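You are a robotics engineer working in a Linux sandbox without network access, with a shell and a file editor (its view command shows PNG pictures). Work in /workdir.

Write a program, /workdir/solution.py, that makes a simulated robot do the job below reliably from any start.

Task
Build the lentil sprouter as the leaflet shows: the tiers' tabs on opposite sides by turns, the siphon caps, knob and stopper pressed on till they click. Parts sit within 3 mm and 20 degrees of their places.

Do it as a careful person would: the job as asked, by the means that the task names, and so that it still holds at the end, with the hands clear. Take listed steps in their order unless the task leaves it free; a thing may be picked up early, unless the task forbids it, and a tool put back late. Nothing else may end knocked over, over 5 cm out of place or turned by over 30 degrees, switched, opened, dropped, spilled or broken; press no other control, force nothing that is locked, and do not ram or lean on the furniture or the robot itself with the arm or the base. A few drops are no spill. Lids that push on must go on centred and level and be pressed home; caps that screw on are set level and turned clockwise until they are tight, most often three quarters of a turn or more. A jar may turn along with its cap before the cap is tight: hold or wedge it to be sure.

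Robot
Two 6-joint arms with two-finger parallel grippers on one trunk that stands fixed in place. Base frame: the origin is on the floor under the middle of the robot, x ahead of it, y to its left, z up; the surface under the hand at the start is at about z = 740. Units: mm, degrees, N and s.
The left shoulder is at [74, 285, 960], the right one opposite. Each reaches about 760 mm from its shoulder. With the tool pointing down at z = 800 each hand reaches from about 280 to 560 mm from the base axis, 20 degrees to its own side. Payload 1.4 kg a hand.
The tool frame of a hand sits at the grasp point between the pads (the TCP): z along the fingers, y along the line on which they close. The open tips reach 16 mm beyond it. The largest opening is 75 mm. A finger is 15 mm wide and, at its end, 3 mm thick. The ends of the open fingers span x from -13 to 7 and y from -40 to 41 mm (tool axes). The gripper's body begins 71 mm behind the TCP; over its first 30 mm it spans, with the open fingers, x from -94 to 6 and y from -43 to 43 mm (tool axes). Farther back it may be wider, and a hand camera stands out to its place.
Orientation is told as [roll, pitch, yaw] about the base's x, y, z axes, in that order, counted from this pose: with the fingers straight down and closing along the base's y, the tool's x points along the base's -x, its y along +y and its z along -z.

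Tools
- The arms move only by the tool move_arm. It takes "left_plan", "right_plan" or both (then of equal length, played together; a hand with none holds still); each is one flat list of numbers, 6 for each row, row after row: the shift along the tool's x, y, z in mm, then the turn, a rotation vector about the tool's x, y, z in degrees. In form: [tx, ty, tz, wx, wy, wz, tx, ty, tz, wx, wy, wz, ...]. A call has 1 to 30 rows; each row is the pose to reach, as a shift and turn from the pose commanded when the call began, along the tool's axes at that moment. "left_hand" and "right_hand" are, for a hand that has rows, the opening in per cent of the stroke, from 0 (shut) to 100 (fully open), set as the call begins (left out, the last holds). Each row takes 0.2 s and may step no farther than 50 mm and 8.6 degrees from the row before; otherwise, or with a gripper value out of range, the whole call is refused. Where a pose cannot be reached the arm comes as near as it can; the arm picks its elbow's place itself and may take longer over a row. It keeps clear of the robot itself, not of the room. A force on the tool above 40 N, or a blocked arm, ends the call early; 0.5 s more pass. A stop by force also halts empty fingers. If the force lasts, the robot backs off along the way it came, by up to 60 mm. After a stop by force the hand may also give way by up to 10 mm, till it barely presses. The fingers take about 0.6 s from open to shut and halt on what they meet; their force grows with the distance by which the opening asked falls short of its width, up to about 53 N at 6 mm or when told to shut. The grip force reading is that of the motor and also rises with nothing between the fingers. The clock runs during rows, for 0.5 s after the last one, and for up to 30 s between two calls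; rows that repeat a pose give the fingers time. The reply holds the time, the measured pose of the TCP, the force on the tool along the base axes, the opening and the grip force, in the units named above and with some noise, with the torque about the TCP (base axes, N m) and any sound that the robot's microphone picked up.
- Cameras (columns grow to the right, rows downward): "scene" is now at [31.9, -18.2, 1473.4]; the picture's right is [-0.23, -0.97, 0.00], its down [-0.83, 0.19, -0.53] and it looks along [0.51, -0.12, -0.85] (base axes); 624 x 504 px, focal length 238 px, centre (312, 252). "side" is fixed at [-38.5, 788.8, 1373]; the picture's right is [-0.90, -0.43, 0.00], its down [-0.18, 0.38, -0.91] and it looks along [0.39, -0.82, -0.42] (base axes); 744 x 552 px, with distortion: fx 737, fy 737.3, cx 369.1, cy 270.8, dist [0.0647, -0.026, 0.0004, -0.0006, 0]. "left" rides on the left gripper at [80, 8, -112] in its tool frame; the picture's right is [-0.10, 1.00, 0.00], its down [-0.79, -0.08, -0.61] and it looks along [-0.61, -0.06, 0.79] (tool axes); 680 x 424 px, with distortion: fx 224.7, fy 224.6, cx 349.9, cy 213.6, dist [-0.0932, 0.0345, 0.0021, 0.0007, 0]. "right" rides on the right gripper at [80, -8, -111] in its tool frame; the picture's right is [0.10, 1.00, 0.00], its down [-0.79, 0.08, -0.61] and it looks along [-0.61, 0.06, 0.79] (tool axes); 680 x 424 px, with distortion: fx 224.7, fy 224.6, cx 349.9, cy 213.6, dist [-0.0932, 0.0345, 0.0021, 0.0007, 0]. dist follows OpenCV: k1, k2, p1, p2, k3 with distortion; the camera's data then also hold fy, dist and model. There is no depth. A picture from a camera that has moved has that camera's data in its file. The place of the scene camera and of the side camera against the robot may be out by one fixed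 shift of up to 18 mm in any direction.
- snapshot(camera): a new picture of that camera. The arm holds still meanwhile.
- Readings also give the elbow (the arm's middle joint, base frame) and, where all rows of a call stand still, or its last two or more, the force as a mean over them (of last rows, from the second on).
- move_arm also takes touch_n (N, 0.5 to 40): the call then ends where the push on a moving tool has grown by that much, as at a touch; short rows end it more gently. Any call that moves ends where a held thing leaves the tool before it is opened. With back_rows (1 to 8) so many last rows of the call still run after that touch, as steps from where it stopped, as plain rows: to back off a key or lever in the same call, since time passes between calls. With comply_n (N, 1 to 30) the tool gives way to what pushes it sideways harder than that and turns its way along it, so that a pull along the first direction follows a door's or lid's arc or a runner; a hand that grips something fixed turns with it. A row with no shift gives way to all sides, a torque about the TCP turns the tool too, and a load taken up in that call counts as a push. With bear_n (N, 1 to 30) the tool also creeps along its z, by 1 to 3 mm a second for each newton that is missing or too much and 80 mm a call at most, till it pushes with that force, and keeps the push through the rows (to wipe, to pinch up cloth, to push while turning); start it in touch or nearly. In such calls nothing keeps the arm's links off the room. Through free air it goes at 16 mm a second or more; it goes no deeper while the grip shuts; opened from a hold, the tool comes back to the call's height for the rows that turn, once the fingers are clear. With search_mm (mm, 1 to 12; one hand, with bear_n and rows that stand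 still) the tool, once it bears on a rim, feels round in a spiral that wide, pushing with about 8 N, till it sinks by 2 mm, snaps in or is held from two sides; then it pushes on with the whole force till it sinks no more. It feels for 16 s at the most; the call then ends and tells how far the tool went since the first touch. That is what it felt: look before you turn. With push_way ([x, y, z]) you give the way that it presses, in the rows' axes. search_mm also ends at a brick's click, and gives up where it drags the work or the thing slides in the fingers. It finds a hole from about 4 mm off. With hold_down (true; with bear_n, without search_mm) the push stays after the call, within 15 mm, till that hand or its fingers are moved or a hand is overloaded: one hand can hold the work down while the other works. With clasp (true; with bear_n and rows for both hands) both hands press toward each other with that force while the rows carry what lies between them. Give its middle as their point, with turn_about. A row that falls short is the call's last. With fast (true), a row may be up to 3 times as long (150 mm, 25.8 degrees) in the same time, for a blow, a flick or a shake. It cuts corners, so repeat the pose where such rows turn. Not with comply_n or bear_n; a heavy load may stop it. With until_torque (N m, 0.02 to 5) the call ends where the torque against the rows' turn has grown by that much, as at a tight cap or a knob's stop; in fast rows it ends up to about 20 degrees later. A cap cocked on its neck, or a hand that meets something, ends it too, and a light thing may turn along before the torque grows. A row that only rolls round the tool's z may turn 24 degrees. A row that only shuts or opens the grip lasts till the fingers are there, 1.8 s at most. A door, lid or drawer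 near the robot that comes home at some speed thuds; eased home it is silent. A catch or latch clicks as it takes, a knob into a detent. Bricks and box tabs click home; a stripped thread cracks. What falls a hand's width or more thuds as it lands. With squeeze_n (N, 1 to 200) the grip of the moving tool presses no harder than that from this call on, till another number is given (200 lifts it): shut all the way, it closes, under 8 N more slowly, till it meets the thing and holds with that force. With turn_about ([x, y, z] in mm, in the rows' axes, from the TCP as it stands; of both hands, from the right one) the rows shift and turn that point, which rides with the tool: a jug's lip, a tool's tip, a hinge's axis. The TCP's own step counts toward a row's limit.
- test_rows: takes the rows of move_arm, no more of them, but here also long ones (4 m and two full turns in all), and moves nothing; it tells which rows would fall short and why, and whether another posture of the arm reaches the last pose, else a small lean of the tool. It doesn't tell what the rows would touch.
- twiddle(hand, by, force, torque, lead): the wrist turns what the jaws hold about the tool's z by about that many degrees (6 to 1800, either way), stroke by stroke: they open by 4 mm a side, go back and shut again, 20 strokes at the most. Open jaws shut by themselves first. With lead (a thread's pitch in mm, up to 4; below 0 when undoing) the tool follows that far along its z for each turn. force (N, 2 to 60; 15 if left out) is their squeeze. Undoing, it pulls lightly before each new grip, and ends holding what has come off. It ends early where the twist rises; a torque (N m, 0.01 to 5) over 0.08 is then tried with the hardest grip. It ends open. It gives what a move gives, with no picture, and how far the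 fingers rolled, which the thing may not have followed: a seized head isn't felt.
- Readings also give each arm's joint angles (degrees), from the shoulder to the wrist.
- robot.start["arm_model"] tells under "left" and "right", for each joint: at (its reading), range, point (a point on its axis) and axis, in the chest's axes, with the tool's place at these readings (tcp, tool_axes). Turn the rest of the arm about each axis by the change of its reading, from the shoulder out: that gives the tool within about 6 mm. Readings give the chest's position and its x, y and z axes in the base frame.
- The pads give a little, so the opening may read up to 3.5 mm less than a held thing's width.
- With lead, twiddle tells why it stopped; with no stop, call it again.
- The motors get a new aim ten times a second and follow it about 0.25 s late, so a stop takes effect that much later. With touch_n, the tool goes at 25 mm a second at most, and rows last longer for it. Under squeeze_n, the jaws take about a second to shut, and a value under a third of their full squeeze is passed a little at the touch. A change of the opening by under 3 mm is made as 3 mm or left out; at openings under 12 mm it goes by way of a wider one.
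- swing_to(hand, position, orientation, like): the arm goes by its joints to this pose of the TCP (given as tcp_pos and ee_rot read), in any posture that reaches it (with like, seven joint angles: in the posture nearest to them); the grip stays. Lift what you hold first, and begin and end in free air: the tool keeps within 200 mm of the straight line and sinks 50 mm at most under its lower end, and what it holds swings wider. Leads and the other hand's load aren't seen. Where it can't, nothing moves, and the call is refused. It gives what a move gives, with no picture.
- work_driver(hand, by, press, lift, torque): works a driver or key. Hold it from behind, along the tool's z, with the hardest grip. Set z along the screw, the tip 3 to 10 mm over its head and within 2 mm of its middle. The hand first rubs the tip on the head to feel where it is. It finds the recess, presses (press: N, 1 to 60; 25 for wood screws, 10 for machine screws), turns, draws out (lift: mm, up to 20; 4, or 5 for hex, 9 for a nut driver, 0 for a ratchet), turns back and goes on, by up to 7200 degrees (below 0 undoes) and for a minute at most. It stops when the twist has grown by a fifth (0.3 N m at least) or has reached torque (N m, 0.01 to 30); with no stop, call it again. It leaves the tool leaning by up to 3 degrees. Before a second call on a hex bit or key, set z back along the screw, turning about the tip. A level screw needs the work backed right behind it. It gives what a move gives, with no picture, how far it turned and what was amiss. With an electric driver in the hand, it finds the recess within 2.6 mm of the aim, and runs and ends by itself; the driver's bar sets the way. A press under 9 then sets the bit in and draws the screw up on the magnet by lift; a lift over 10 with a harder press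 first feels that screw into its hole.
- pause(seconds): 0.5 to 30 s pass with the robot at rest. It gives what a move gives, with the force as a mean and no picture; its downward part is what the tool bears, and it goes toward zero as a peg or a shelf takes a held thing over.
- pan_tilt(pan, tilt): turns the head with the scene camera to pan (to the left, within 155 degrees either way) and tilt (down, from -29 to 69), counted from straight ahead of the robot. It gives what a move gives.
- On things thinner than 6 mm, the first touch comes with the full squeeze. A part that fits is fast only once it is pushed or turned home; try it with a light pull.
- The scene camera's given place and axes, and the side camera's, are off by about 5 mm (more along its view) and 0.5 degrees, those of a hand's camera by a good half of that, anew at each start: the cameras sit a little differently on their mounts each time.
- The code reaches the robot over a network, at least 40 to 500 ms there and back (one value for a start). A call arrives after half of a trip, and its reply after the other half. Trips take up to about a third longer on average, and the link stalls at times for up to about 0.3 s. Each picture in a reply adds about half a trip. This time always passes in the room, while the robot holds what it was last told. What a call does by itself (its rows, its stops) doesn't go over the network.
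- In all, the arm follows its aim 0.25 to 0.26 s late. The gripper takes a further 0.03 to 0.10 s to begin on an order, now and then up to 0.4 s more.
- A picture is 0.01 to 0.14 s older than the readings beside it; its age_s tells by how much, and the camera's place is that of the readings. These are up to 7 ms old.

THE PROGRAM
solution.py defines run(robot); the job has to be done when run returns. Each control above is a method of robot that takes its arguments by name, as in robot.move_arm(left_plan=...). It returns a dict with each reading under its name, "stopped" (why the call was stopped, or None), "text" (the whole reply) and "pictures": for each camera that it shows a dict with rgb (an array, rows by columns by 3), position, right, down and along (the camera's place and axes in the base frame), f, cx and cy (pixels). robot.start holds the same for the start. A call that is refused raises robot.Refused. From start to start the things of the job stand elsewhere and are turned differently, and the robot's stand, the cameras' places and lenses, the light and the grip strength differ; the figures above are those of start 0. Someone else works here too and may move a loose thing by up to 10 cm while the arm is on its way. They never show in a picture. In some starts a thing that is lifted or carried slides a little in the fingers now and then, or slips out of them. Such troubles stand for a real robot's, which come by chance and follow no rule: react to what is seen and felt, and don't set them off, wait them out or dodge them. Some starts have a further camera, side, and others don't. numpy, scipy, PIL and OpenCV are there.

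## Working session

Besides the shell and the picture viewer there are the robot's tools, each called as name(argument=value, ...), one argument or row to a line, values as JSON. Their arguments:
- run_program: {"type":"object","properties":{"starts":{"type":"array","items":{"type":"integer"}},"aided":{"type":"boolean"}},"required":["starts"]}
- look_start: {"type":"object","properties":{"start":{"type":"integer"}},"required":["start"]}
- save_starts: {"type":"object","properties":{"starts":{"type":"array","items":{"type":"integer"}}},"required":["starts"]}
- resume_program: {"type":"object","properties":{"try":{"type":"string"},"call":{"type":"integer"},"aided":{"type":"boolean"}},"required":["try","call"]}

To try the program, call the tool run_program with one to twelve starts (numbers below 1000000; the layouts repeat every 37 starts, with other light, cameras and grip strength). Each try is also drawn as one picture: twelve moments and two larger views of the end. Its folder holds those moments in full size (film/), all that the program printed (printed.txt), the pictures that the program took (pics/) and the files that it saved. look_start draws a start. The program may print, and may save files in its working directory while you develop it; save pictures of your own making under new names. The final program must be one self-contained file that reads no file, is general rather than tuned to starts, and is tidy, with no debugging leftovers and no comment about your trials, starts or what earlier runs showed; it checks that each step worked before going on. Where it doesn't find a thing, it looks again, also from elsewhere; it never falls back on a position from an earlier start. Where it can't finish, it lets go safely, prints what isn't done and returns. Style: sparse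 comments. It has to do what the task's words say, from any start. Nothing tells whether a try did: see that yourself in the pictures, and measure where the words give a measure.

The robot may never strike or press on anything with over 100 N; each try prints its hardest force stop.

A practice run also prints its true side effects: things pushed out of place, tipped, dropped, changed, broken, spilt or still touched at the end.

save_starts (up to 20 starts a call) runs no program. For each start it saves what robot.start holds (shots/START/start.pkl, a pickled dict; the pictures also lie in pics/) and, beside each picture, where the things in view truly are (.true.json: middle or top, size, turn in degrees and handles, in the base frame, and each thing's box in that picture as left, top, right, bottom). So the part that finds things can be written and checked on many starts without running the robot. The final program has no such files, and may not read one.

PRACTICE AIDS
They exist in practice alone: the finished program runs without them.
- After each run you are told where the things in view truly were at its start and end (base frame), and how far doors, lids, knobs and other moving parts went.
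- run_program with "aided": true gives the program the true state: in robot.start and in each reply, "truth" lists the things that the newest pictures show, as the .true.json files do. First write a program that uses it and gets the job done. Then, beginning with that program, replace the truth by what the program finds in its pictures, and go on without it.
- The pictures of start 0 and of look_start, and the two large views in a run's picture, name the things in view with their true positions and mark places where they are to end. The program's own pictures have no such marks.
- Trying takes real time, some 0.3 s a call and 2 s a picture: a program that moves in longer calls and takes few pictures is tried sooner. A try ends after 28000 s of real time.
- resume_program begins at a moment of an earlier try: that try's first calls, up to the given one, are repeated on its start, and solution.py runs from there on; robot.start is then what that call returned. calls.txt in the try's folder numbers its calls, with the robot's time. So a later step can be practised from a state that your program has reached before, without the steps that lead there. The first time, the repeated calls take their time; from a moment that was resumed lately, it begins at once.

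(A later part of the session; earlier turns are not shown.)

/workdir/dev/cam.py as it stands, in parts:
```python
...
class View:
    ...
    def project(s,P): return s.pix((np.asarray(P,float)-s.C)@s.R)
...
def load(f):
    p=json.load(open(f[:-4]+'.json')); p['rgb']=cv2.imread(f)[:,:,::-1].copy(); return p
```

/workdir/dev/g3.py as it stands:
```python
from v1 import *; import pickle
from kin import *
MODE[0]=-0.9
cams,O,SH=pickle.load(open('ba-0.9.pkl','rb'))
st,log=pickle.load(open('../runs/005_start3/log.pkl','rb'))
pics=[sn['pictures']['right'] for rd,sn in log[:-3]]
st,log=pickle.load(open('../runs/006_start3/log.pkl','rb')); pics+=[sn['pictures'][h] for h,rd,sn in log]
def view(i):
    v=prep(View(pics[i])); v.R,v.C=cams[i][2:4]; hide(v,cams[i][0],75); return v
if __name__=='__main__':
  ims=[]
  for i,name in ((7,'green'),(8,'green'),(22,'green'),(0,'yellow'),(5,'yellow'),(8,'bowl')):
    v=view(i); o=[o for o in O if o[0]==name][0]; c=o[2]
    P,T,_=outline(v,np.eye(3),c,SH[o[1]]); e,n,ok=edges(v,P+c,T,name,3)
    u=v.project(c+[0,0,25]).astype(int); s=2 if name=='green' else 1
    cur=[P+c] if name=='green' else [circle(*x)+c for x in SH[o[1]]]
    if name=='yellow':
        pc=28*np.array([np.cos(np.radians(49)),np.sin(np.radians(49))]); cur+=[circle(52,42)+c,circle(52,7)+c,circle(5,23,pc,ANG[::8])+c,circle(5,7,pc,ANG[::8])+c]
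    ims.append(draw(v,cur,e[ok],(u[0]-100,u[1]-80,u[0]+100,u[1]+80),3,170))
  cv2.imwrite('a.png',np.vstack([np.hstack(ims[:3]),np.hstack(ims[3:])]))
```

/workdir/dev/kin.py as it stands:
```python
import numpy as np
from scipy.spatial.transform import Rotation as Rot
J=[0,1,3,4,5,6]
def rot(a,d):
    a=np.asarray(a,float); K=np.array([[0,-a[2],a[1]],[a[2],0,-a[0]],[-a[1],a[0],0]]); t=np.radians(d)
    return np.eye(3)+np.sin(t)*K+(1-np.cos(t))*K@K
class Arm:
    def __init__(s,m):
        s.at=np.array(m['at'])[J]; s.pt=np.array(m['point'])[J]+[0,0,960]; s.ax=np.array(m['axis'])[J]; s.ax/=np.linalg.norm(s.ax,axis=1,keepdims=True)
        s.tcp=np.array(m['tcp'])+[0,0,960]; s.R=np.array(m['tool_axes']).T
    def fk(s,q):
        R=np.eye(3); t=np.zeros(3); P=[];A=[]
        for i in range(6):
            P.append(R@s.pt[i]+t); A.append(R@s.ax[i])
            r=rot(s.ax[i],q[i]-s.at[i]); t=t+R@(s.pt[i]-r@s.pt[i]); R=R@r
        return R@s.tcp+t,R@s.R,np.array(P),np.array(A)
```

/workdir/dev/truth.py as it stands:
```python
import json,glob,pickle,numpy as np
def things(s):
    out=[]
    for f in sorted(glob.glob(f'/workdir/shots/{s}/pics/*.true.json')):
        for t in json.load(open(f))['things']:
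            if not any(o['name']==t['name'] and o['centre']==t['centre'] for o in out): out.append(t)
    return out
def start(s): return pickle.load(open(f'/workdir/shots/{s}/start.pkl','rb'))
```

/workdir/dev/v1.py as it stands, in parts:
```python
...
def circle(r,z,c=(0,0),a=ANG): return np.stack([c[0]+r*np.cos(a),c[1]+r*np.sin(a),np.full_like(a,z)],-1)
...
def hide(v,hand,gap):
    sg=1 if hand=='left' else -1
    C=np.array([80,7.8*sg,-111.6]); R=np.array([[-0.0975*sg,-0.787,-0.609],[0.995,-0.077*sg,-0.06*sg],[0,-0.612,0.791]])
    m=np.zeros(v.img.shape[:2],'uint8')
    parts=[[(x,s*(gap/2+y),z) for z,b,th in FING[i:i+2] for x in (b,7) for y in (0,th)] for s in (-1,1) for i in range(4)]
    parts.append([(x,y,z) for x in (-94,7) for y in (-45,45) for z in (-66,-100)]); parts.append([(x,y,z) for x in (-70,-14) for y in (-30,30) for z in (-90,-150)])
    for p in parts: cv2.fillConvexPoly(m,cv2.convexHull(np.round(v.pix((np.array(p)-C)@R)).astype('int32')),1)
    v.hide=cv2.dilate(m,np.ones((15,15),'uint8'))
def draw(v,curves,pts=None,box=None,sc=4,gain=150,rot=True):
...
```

View /workdir/dev/lf.png

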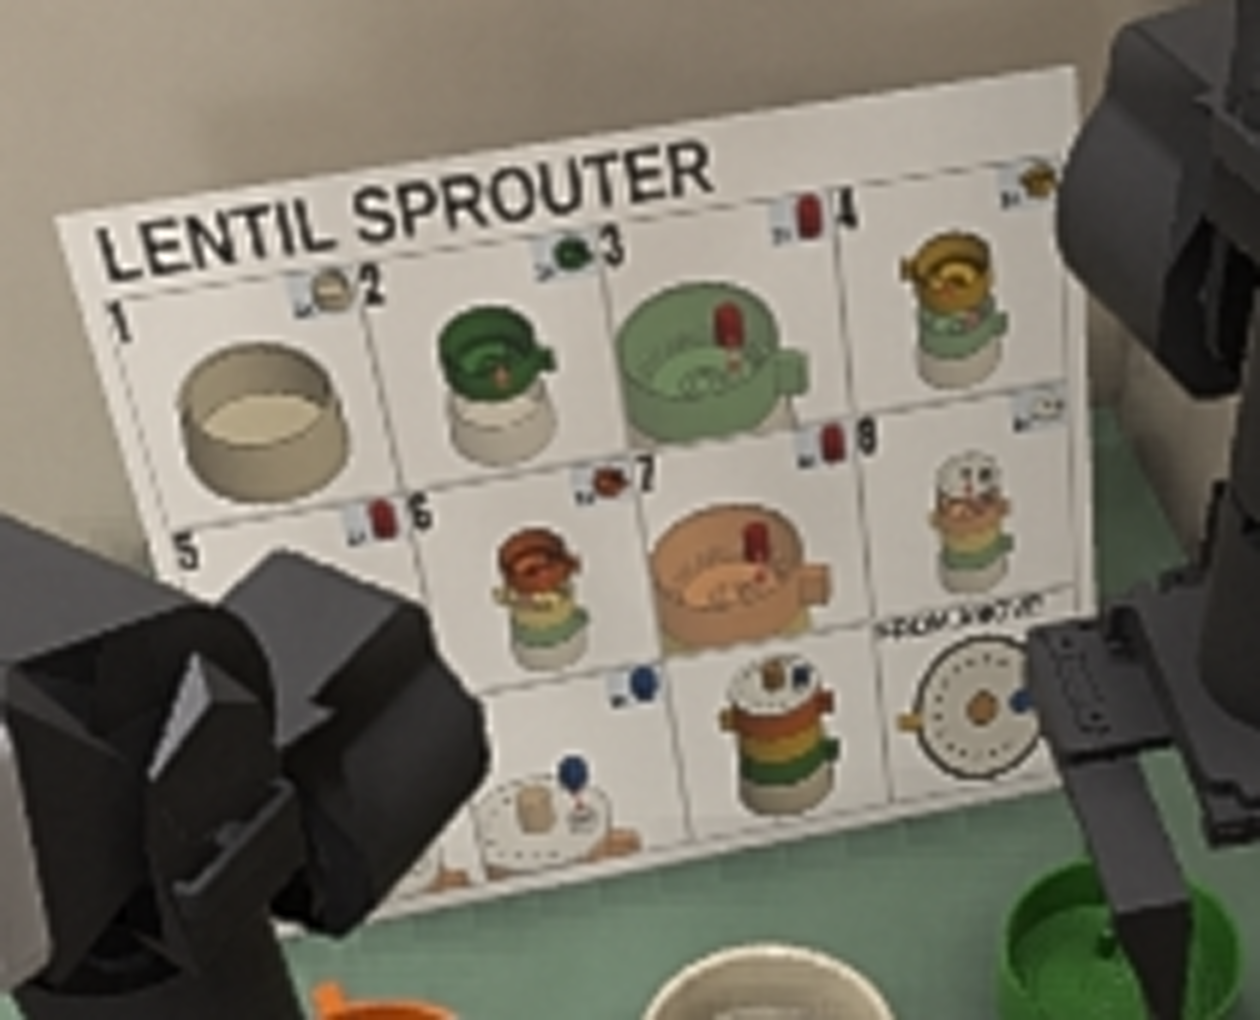

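```bash
cd /workdir/dev; cat > lay.py <<'E'
import truth,numpy as np,cv2,sys
ims=[]
S=0.36
col={'green':(0,160,0),'yellow':(0,220,220),'orange':(0,120,255),'bowl':(160,160,160),'lid':(255,255,255),'siphon':(0,0,255),'knob':(80,140,190),'stopper':(255,80,0)}
for s in range(37):
    im=np.zeros((int(620*S),int(900*S),3),'uint8')+40
    P=lambda p:(int((400-p[1])*S),int((780-p[0])*S))
    for b in (300,-300):
        for r in (400,500): cv2.circle(im,P((60,b)),int(r*S),(70,70,70),1)
    row=[]
    for t in truth.things(s):
        n=t['name']; c=np.array(t['centre'][:2]); a=np.radians(t['yaw']); d=np.array([np.cos(a),np.sin(a)])
        k=[k for k in col if k in n]; k=k[-1] if k else None
        if k is None:
            e=np.array([-d[1],d[0]]); w,h=np.array(t['size'][:2])/2
            cv2.polylines(im,[np.array([P(c+d*w*i+e*h*j) for i,j in((1,1),(1,-1),(-1,-1),(-1,1))])],True,(200,0,200),1); continue
        if 'tier' in n: c=c-10*d; cv2.line(im,P(c+55*d),P(c+75*d),col[k],3)
        if k=='lid': cv2.circle(im,P(c+36*d),3,col[k],1)
        cv2.circle(im,P(c),int(t['size'][1]/2*S),col[k],-1 if t['size'][1]<50 else 1)
        if t['tilt']>45: cv2.circle(im,P(c),6,(255,255,255),1)
        if k in('bowl','green','yellow','orange','lid'): row.append((k,int(t['yaw'])))
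    cv2.putText(im,str(s),(3,14),0,0.5,(255,255,255),1); im[-1]=255; im[:,-1]=255
    ims.append(im); print(s,sorted(row))
while len(ims)%5: ims.append(ims[0]*0)
cv2.imwrite('a.png',np.vstack([np.hstack(ims[i:i+5]) for i in range(0,40,5)]))
E
python lay.py
```

```text
0 [('bowl', -89), ('green', -9), ('lid', 179), ('orange', 43), ('yellow', 37)]
1 [('bowl', -44), ('green', 36), ('lid', 67), ('orange', 51), ('yellow', -96)]
2 [('bowl', -89), ('green', -9), ('lid', -69), ('orange', 6), ('yellow', 58)]
3 [('bowl', -89), ('green', -9), ('lid', -69), ('orange', 29), ('yellow', 49)]
4 [('bowl', -89), ('green', -9), ('lid', -57), ('orange', 22), ('yellow', 89)]
5 [('bowl', -89), ('green', -9), ('lid', -69), ('orange', 11), ('yellow', -65)]
6 [('bowl', -89), ('green', -9), ('lid', -48), ('orange', 11), ('yellow', 59)]
7 [('bowl', -44), ('green', 10), ('lid', -26), ('orange', 56), ('yellow', 101)]
8 [('bowl', -118), ('green', -20), ('lid', -25), ('orange', 48), ('yellow', -136)]
9 [('bowl', -89), ('green', -9), ('lid', -29), ('orange', 30), ('yellow', 27)]
10 [('bowl', -89), ('green', -9), ('lid', -152), ('orange', 11), ('yellow', 41)]
11 [('bowl', -89), ('green', -9), ('lid', -113), ('orange', 11), ('yellow', 86)]
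12 [('bowl', -89), ('green', -135), ('lid', 65), ('orange', 11), ('yellow', 83)]
13 [('bowl', -44), ('green', 36), ('lid', -24), ('orange', 87), ('yellow', 115)]
14 [('bowl', -89), ('green', -5), ('lid', 47), ('orange', 11), ('yellow', 66)]
15 [('bowl', -89), ('green', -9), ('lid', -69), ('orange', 11), ('yellow', 42)]
16 [('bowl', -89), ('green', -132), ('lid', -69), ('orange', 11), ('yellow', 67)]
17 [('bowl', -113), ('green', -40), ('lid', 138), ('orange', 11), ('yellow', 65)]
18 [('bowl', -114), ('green', 131), ('lid', 64), ('orange', 11), ('yellow', 64)]
19 [('bowl', -89), ('green', -9), ('lid', 23), ('orange', 11), ('yellow', 61)]
20 [('bowl', -89), ('green', -9), ('lid', 133), ('orange', 11), ('yellow', 54)]
21 [('bowl', -106), ('green', -9), ('lid', 143), ('orange', -134), ('yellow', 72)]
22 [('bowl', -66), ('green', 158), ('lid', -60), ('orange', 11), ('yellow', 40)]
23 [('bowl', -107), ('green', -9), ('lid', -66), ('orange', 14), ('yellow', 39)]
24 [('bowl', -89), ('green', -9), ('lid', 137), ('orange', 27), ('yellow', -124)]
25 [('bowl', -115), ('green', -126), ('lid', -138), ('orange', 56), ('yellow', 49)]
26 [('bowl', -44), ('green', 36), ('lid', -24), ('orange', 83), ('yellow', 137)]
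27 [('bowl', -89), ('green', -9), ('lid', -38), ('orange', 31), ('yellow', 37)]
28 [('bowl', -89), ('green', -9), ('lid', 171), ('orange', 18), ('yellow', 40)]
29 [('bowl', -112), ('green', -9), ('lid', -32), ('orange', 11), ('yellow', -144)]
30 [('bowl', -89), ('green', -9), ('lid', -19), ('orange', 33), ('yellow', 82)]
31 [('bowl', -89), ('green', -9), ('lid', -129), ('orange', 11), ('yellow', 72)]
32 [('bowl', -89), ('green', 141), ('lid', 62), ('orange', 11), ('yellow', 36)]
33 [('bowl', -89), ('green', -17), ('lid', 36), ('orange', 41), ('yellow', 38)]
34 [('bowl', -80), ('green', -9), ('lid', 145), ('orange', 11), ('yellow', 57)]
35 [('bowl', -102), ('green', -9), ('lid', -58), ('orange', 11), ('yellow', 45)]
36 [('bowl', -20), ('green', 36), ('lid', -20), ('orange', 72), ('yellow', 107)]
```

View /workdir/dev/a.png

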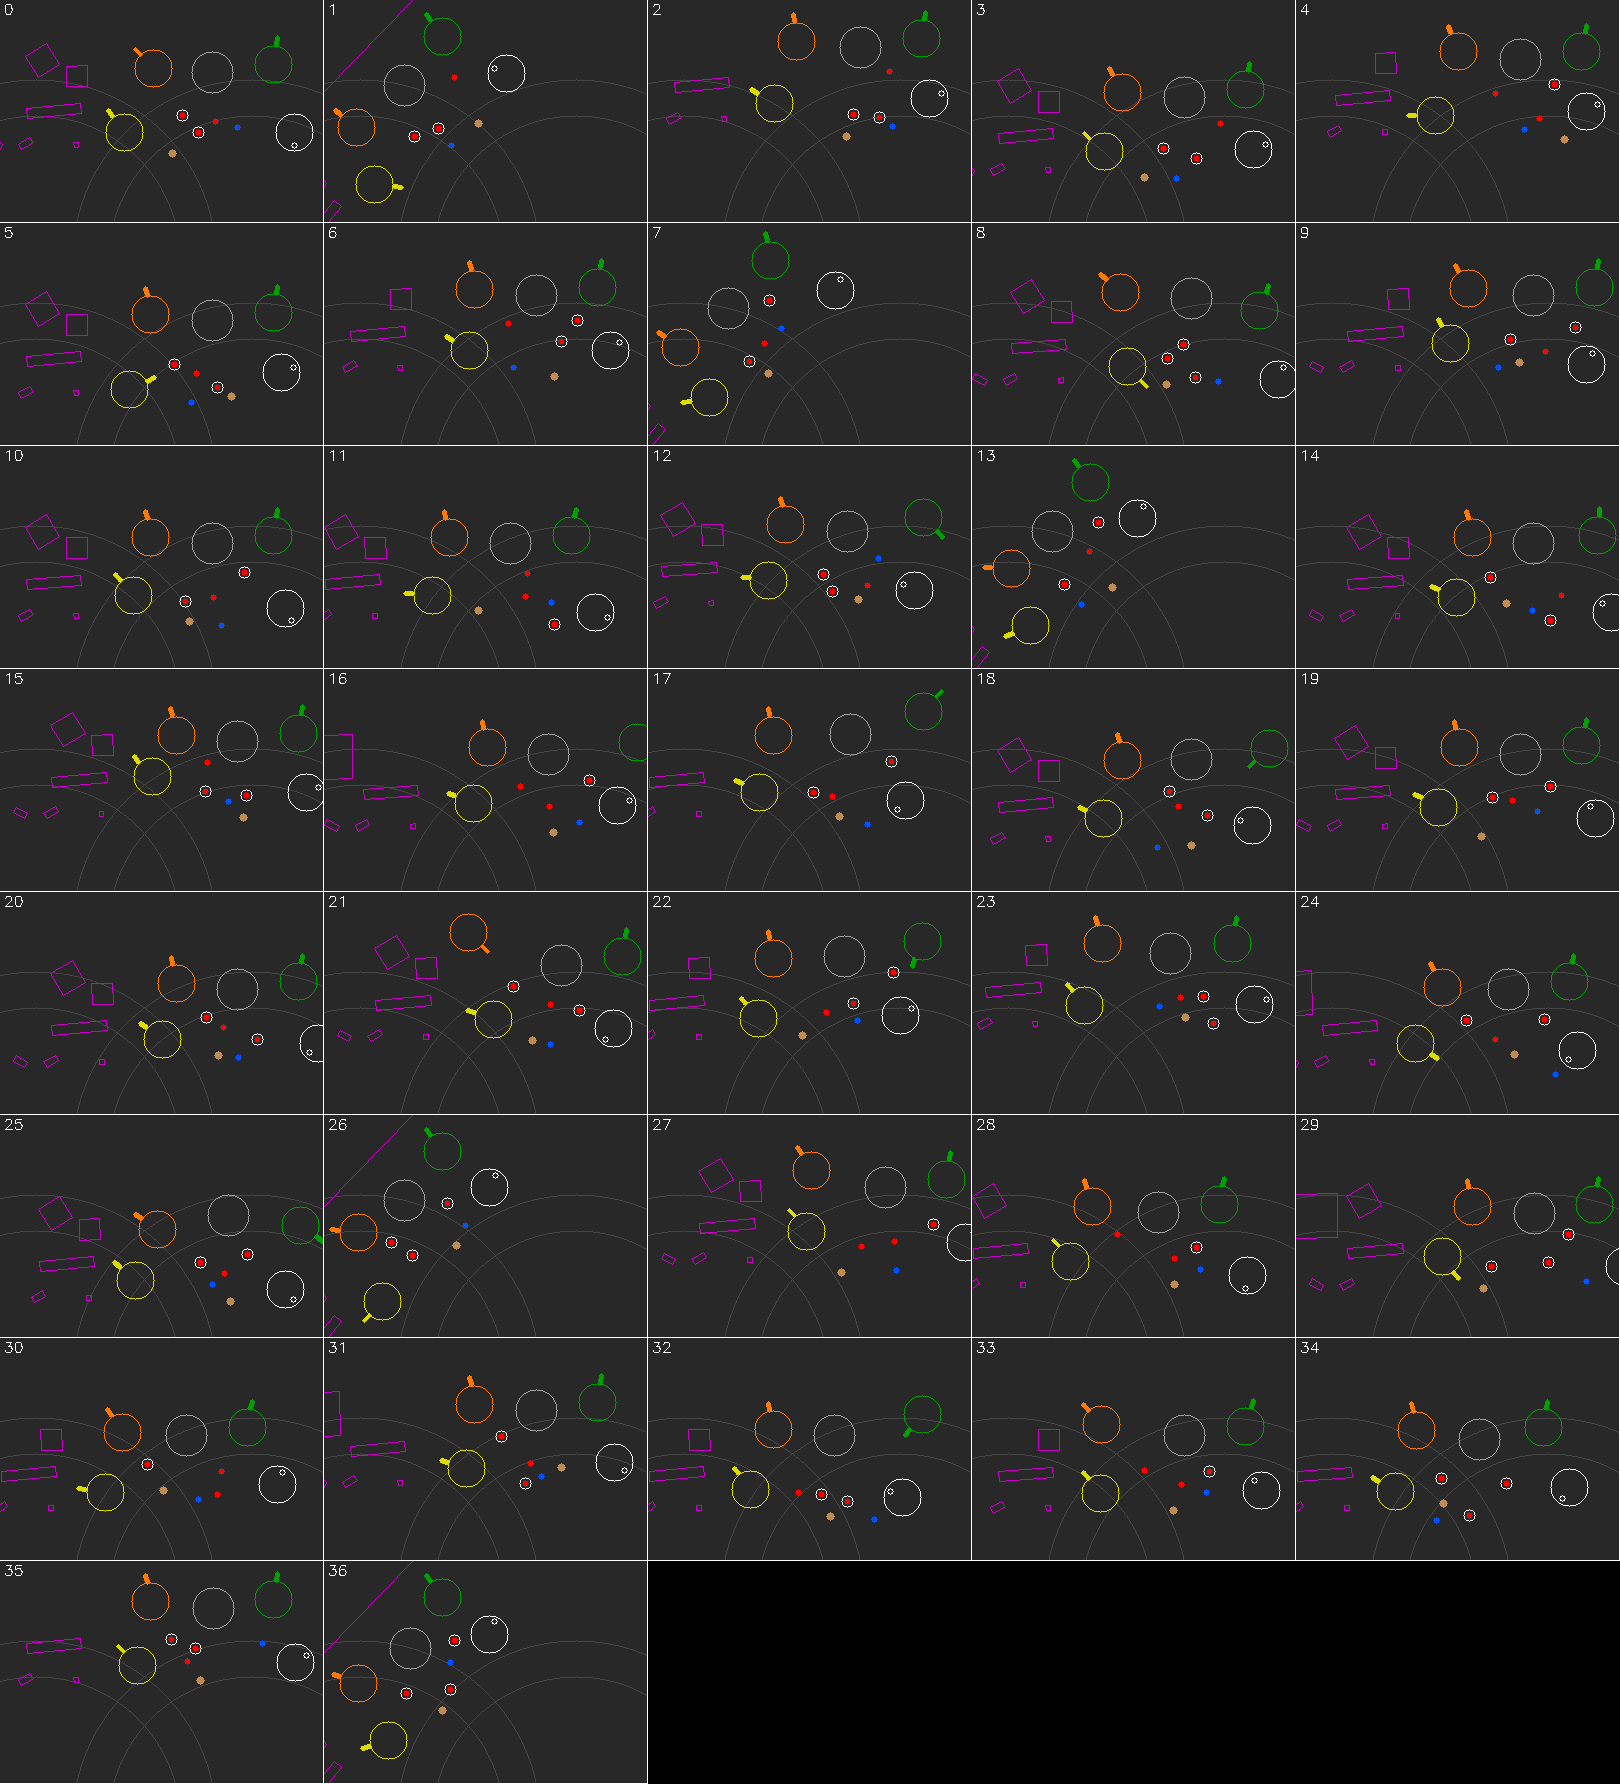

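```bash
cd /workdir/dev
cat > g4.py <<'E'
from g3 import *
ims=[]
for name in ('green','yellow','orange','lid'):
    o=[o for o in O if o[0]==name][0]; c=o[2]
    L=[]
    for i in range(len(pics)):
        v=view(i); q=(c+[0,0,20]-v.C)@v.R; u=v.project(c+[0,0,20]).astype(int)
        if q[2]>50 and 60<u[0]<620 and 60<u[1]<380 and not v.hide[u[1],u[0]]: L.append((np.linalg.norm(q),i,u))
    for d,i,u in sorted(L,key=lambda x:x[0])[:4]:
        im=draw(view(i),[],None,(u[0]-90,u[1]-70,u[0]+90,u[1]+70),2,170); cv2.putText(im,f'{i} {d:.0f}',(3,14),0,.5,(255,255,255)); ims.append(im)
cv2.imwrite('a.png',np.vstack([np.hstack(ims[i:i+4]) for i in range(0,16,4)]))
ims=[]
for c in ([368,-132,749],[341,-223,749],[436,-291,751],[287,-79,754],[285,-168,752]):
    c=np.array(c,float);L=[]
    for i in range(len(pics)):
        v=view(i); q=(c-v.C)@v.R; u=v.project(c).astype(int)
        if q[2]>50 and 30<u[0]<650 and 30<u[1]<400 and not v.hide[u[1],u[0]]: L.append((np.linalg.norm(q),i,u))
    for d,i,u in sorted(L,key=lambda x:x[0])[:6]:
        im=draw(view(i),[],None,(u[0]-28,u[1]-28,u[0]+28,u[1]+28),4,170); cv2.putText(im,f'{i} {d:.0f}',(3,14),0,.5,(255,255,255)); ims.append(im)
cv2.imwrite('b.png',np.vstack([np.hstack(ims[i:i+6]) for i in range(0,30,6)]))
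for i in range(0,len(pics),3):
    v=view(i); print(i,cams[i][0],np.median((v.raw/np.maximum(v.img,1e-6))[v.raw.min(-1)>5],0))
print({k:v for k,v in pics[0].items() if k!='rgb'})
E
python g4.py
```

```text
0 right [107.45  97.39  84.66]
3 right [117.41 106.83  92.81]
6 right [100.44  91.14  79.15]
9 right [102.26  92.47  80.63]
12 right [98.5  89.61 77.56]
15 right [101.4   91.99  79.86]
18 right [85.12 76.95 66.42]
21 right [103.28  93.83  81.16]
24 right [138.59 124.84 109.66]
27 right [117.69 105.63  92.09]
30 right [118.24 106.22  92.57]
33 right [97.69 88.61 76.12]
36 right [133.85 119.85 105.42]
39 right [113.91 103.77  89.6 ]
42 right [115.58 103.99  90.44]
45 right [100.96  91.24  78.55]
48 right [117.79 106.02  92.06]
51 right [123.3  110.86  96.44]
54 right [128.08 115.33 100.72]
57 right [132.74 119.66 104.63]
60 right [121.34 109.19  95.24]
63 left [132.34 121.51 107.59]
66 left [127.36 116.94 103.93]
69 left [137.91 126.61 113.14]
72 left [136.31 125.35 110.98]
75 left [124.16 114.47 101.74]
78 left [144.2  132.44 117.44]
{'position': array([323.9, -11.3, 938.3]), 'right': array([-0.72,  0.7 ,  0.  ]), 'down': array([0.55, 0.57, 0.61]), 'along': array([ 0.42,  0.44, -0.79]), 'f': 224.7, 'cx': 349.9, 'cy': 213.6, 'fy': 224.6, 'dist': array([-0.09,  0.03,  0.  ,  0.  ,  0.  ]), 'model': 'radial', 'age_s': 0.026}/workdir/dev/g4.py:7: RuntimeWarning: invalid value encountered in cast
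  v=view(i); q=(c+[0,0,20]-v.C)@v.R; u=v.project(c+[0,0,20]).astype(int)
/workdir/dev/g4.py:16: RuntimeWarning: invalid value encountered in cast
  v=view(i); q=(c-v.C)@v.R; u=v.project(c).astype(int)
```

View /workdir/dev/a.png

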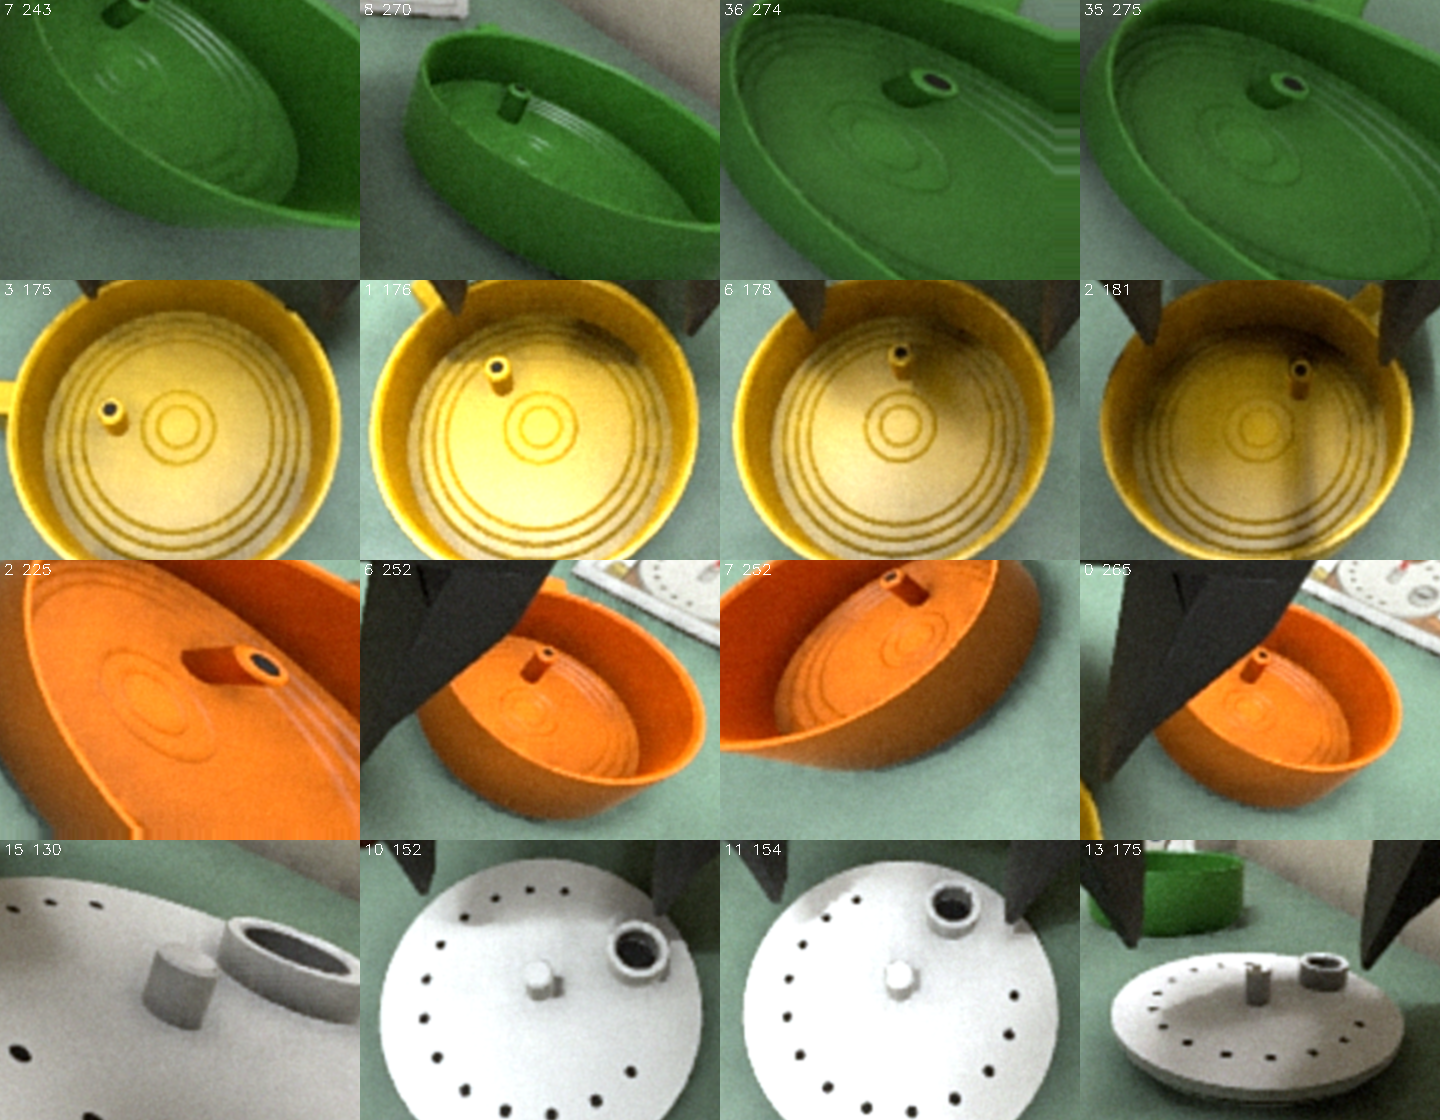

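View /workdir/dev/b.png

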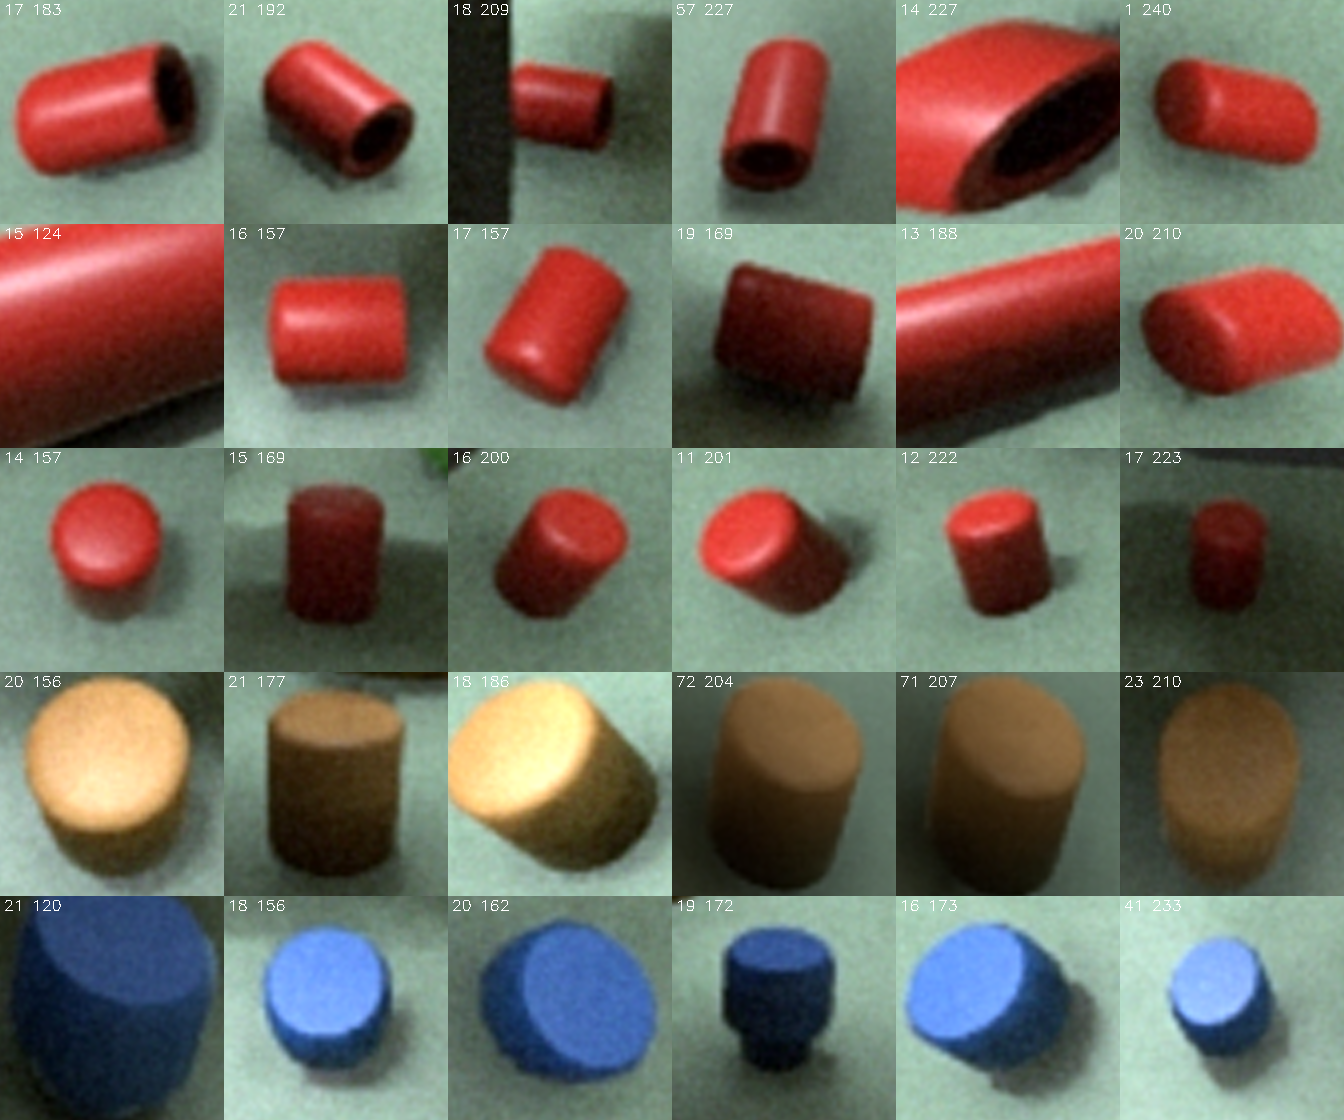

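```bash
mkdir -p /workdir/src; cd /workdir/src; cat > a_geometry.py <<'E'
"""Builds the lentil sprouter: bowl, three tiers with their siphon caps, lid, knob and stopper.

Poses are 4x4 matrices in the base frame (mm, degrees). The arms read their own pose some degrees
wrong, so every picture from a hand also refines a model of that error.
"""
import cv2
import numpy as np
from scipy import ndimage
from scipy.spatial.transform import Rotation

TABLE = 740.0
X, Y, Z = 0, 1, 2


class Failed(Exception):
    pass


# ---------------------------------------------------------------- geometry

def shift(x=0.0, y=0.0, z=0.0):
    offset = np.stack(np.broadcast_arrays(x, y, z), -1)
    pose = np.zeros(offset.shape[:-1] + (4, 4)) + np.eye(4)
    pose[..., :3, 3] = offset
    return pose


def turn(axis, degrees):
    angle = np.radians(degrees)
    i, j = (axis + 1) % 3, (axis + 2) % 3
    pose = np.zeros(np.shape(angle) + (4, 4)) + np.eye(4)
    pose[..., i, i] = pose[..., j, j] = np.cos(angle)
    pose[..., j, i] = np.sin(angle)
    pose[..., i, j] = -np.sin(angle)
    return pose


def from_twist(twist):
    twist = np.asarray(twist, float)
    pose = shift(*np.moveaxis(twist[..., :3], -1, 0))
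    rotation = Rotation.from_rotvec(twist[..., 3:].reshape(-1, 3), degrees=True)
    pose[..., :3, :3] = rotation.as_matrix().reshape(twist.shape[:-1] + (3, 3))
    return pose


def to_twist(pose):
    rotation = Rotation.from_matrix(pose[..., :3, :3].reshape(-1, 3, 3)).as_rotvec(degrees=True)
    return np.concatenate([pose[..., :3, 3], rotation.reshape(pose.shape[:-2] + (3,))], -1)


def inverse(pose):
    back = np.zeros_like(pose) + np.eye(4)
    back[..., :3, :3] = pose[..., :3, :3].swapaxes(-1, -2)
    back[..., :3, 3:] = -back[..., :3, :3] @ pose[..., :3, 3:]
    return back


def carry(pose, points):
    return np.asarray(points, float) @ pose[..., :3, :3].swapaxes(-1, -2) + pose[..., None, :3, 3]


def origin(pose):
    return pose[..., :3, 3]


def norm(vectors):
    return np.linalg.norm(vectors, axis=-1)


def wrap(degrees):
    return (degrees + 180) % 360 - 180


def bearing(vectors):
    return np.degrees(np.arctan2(vectors[..., 1], vectors[..., 0]))


def heading(degrees):
    return turn(Z, degrees)[..., :3, 0]


def ramp(values, low, high):
    return np.clip((values - low) / (high - low), 0, 1)


def grid(*axes):
    return [a.ravel() for a in np.meshgrid(*[np.asarray(a, float) for a in axes], indexing='ij')]


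def circle(radius, z, count=72, x=0.0):
    return heading(np.arange(count) * 360 / count) * radius + [x, 0, z]


def tool_pose(point, yaw, lean):
    """Fingers down at point, closing square to yaw, and pointing along yaw by lean degrees."""
    return shift(*np.moveaxis(np.asarray(point, float), -1, 0)) @ turn(Z, yaw) @ turn(Y, 180 - lean)


# ---------------------------------------------------------------- kinematics

SHOULDER, UPPER_ARM, FOREARM, WRIST, HAND = 20.0, 264.0, (-60.0, 245.0), 74.0, (43.6, 0.0, 166.5)
JOINT_LOW = np.array([-148, -88, 2, -88, 2, -118])
JOINT_HIGH = np.array([173, 118, 175, 88, 178, 118])
ELBOW_STRAIGHT = np.degrees(np.arctan2(-FOREARM[0], FOREARM[1]))


def links(q):
    """Frames of the elbow, the forearm's end, the wrist and the tool, from the arm's own base."""
    q = np.moveaxis(q, -1, 0)
    elbow = turn(Z, q[0]) @ shift(SHOULDER) @ turn(Y, q[1]) @ shift(z=UPPER_ARM) @ turn(Y, q[2])
    end = elbow @ shift(FOREARM[0], 0, FOREARM[1]) @ turn(Y, q[3])
    wrist = end @ shift(z=WRIST) @ turn(X, q[4] - 90)
    return elbow, end, wrist, wrist @ turn(Z, q[5]) @ shift(*HAND)


def solve_joints(tool):
    """The joint angles, elbow up, for a tool pose given from the arm's base; NaN beyond reach."""
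    wrist = origin(tool @ inverse(shift(*HAND)))
    q0 = bearing(wrist)
    local = turn(Z, -q0) @ tool
    pitch = np.degrees(np.arctan2(local[..., 0, 2], local[..., 2, 2])) % 360
    roll = -np.degrees(np.arcsin(np.clip(local[..., 1, 2], -1, 1)))
    q5 = bearing((turn(X, -roll) @ turn(Y, -pitch) @ local)[..., :3, 0])
    out = norm(wrist[..., :2]) - SHOULDER - WRIST * np.sin(np.radians(pitch))
    up = wrist[..., 2] - WRIST * np.cos(np.radians(pitch))
    forearm = np.hypot(*FOREARM)
    cosine = (out ** 2 + up ** 2 - UPPER_ARM ** 2 - forearm ** 2) / (2 * UPPER_ARM * forearm)
    bend = np.arccos(np.where(np.abs(cosine) <= 1, cosine, np.nan))
    q1 = np.degrees(np.arctan2(out, up) - np.arctan2(forearm * np.sin(bend), UPPER_ARM + forearm * cosine))
    q2 = np.degrees(bend) + ELBOW_STRAIGHT
    return np.stack([q0, q1, q2, pitch - q1 - q2, roll + 90, q5], -1)


def joint_room(q):
    """Degrees left to the nearest joint limit or to a nearly straight elbow."""
    room = np.minimum(q - JOINT_LOW, JOINT_HIGH - q).min(-1)
    room = np.minimum(room, np.minimum(q[..., 2] - ELBOW_STRAIGHT - 12, 75 - np.abs(q[..., 4] - 90)))
    return np.nan_to_num(room, nan=-90.0)
E
cd ../dev; cat > t1.py <<'E'
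import sys; sys.path.insert(0,'../src')
from a_geometry import *
import pickle
np.set_printoptions(precision=2,suppress=True,linewidth=200)
for s in (3,10):
  st,log=pickle.load(open(f'../runs/006_start{s}/log.pkl','rb'))
  for H in ('right','left'):
    E=[];M=[]
    m=st['arm_model'][H]; base=shift(m['point'][0][0],m['point'][0][1],960)
    for h,rd,sn in log:
        if h!=H: continue
        r=rd[h+'_ee_rot']; T=shift(*rd[h+'_tcp_pos'])@turn(Z,r[2])@turn(Y,r[1])@turn(X,r[0])@turn(Y,180)
        q=np.array(rd[h+'_joint angles'])[[0,1,3,4,5,6]]
        qq=solve_joints(inverse(base)@T); E.append(qq-q)
        assert np.allclose(base@links(qq)[3],T,atol=1e-6)
        p=sn['pictures'][h]; C=shift(*p['position']); C[:3,:3]=np.column_stack([p['right'],p['down'],p['along']])
        M.append(to_twist(inverse(T)@C))
    print(H,np.mean(E,0),np.std(E,0),np.mean(M,0),np.std(M,0))
print(p['right'].tolist(),p['position'].tolist(),rd[h+'_tcp_pos'],rd[h+'_ee_rot'])
E
python t1.py
```

```text
right [ 0.01 -0.09  0.09 -0.01  0.   -0.  ] [0.06 0.06 0.06 0.05 0.05 0.05] [  80.01   -7.82 -111.09  -30.69  -27.7    81.12] [0.24 0.25 0.2  0.05 0.08 0.07]
left [-98.68  -0.07   0.08   0.     5.62  -5.62] [21.69  0.06  0.08  0.07 23.4  65.03] [  79.89    7.69 -111.99  -28.46  -31.24   91.8 ] [0.15 0.22 0.19 0.08 0.04 0.04]
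right [-0.   -0.09  0.09  0.01  0.   -0.01] [0.04 0.05 0.07 0.06 0.04 0.05] [  80.32   -7.74 -111.1   -30.64  -27.72   81.11] [0.29 0.24 0.21 0.07 0.06 0.05]
left [-98.8   -0.08   0.12  -0.01   5.6   -5.75] [21.79  0.05  0.06  0.05 23.46 65.26] [  79.9     7.94 -112.05  -28.44  -31.31   91.81] [0.25 0.23 0.19 0.05 0.06 0.03]
[0.9961, -0.0709, 0.0519] [247.7, 48.6, 976.4] [245.2, -54.0, 884.7] [1.8, -12.7, -89.0]
```

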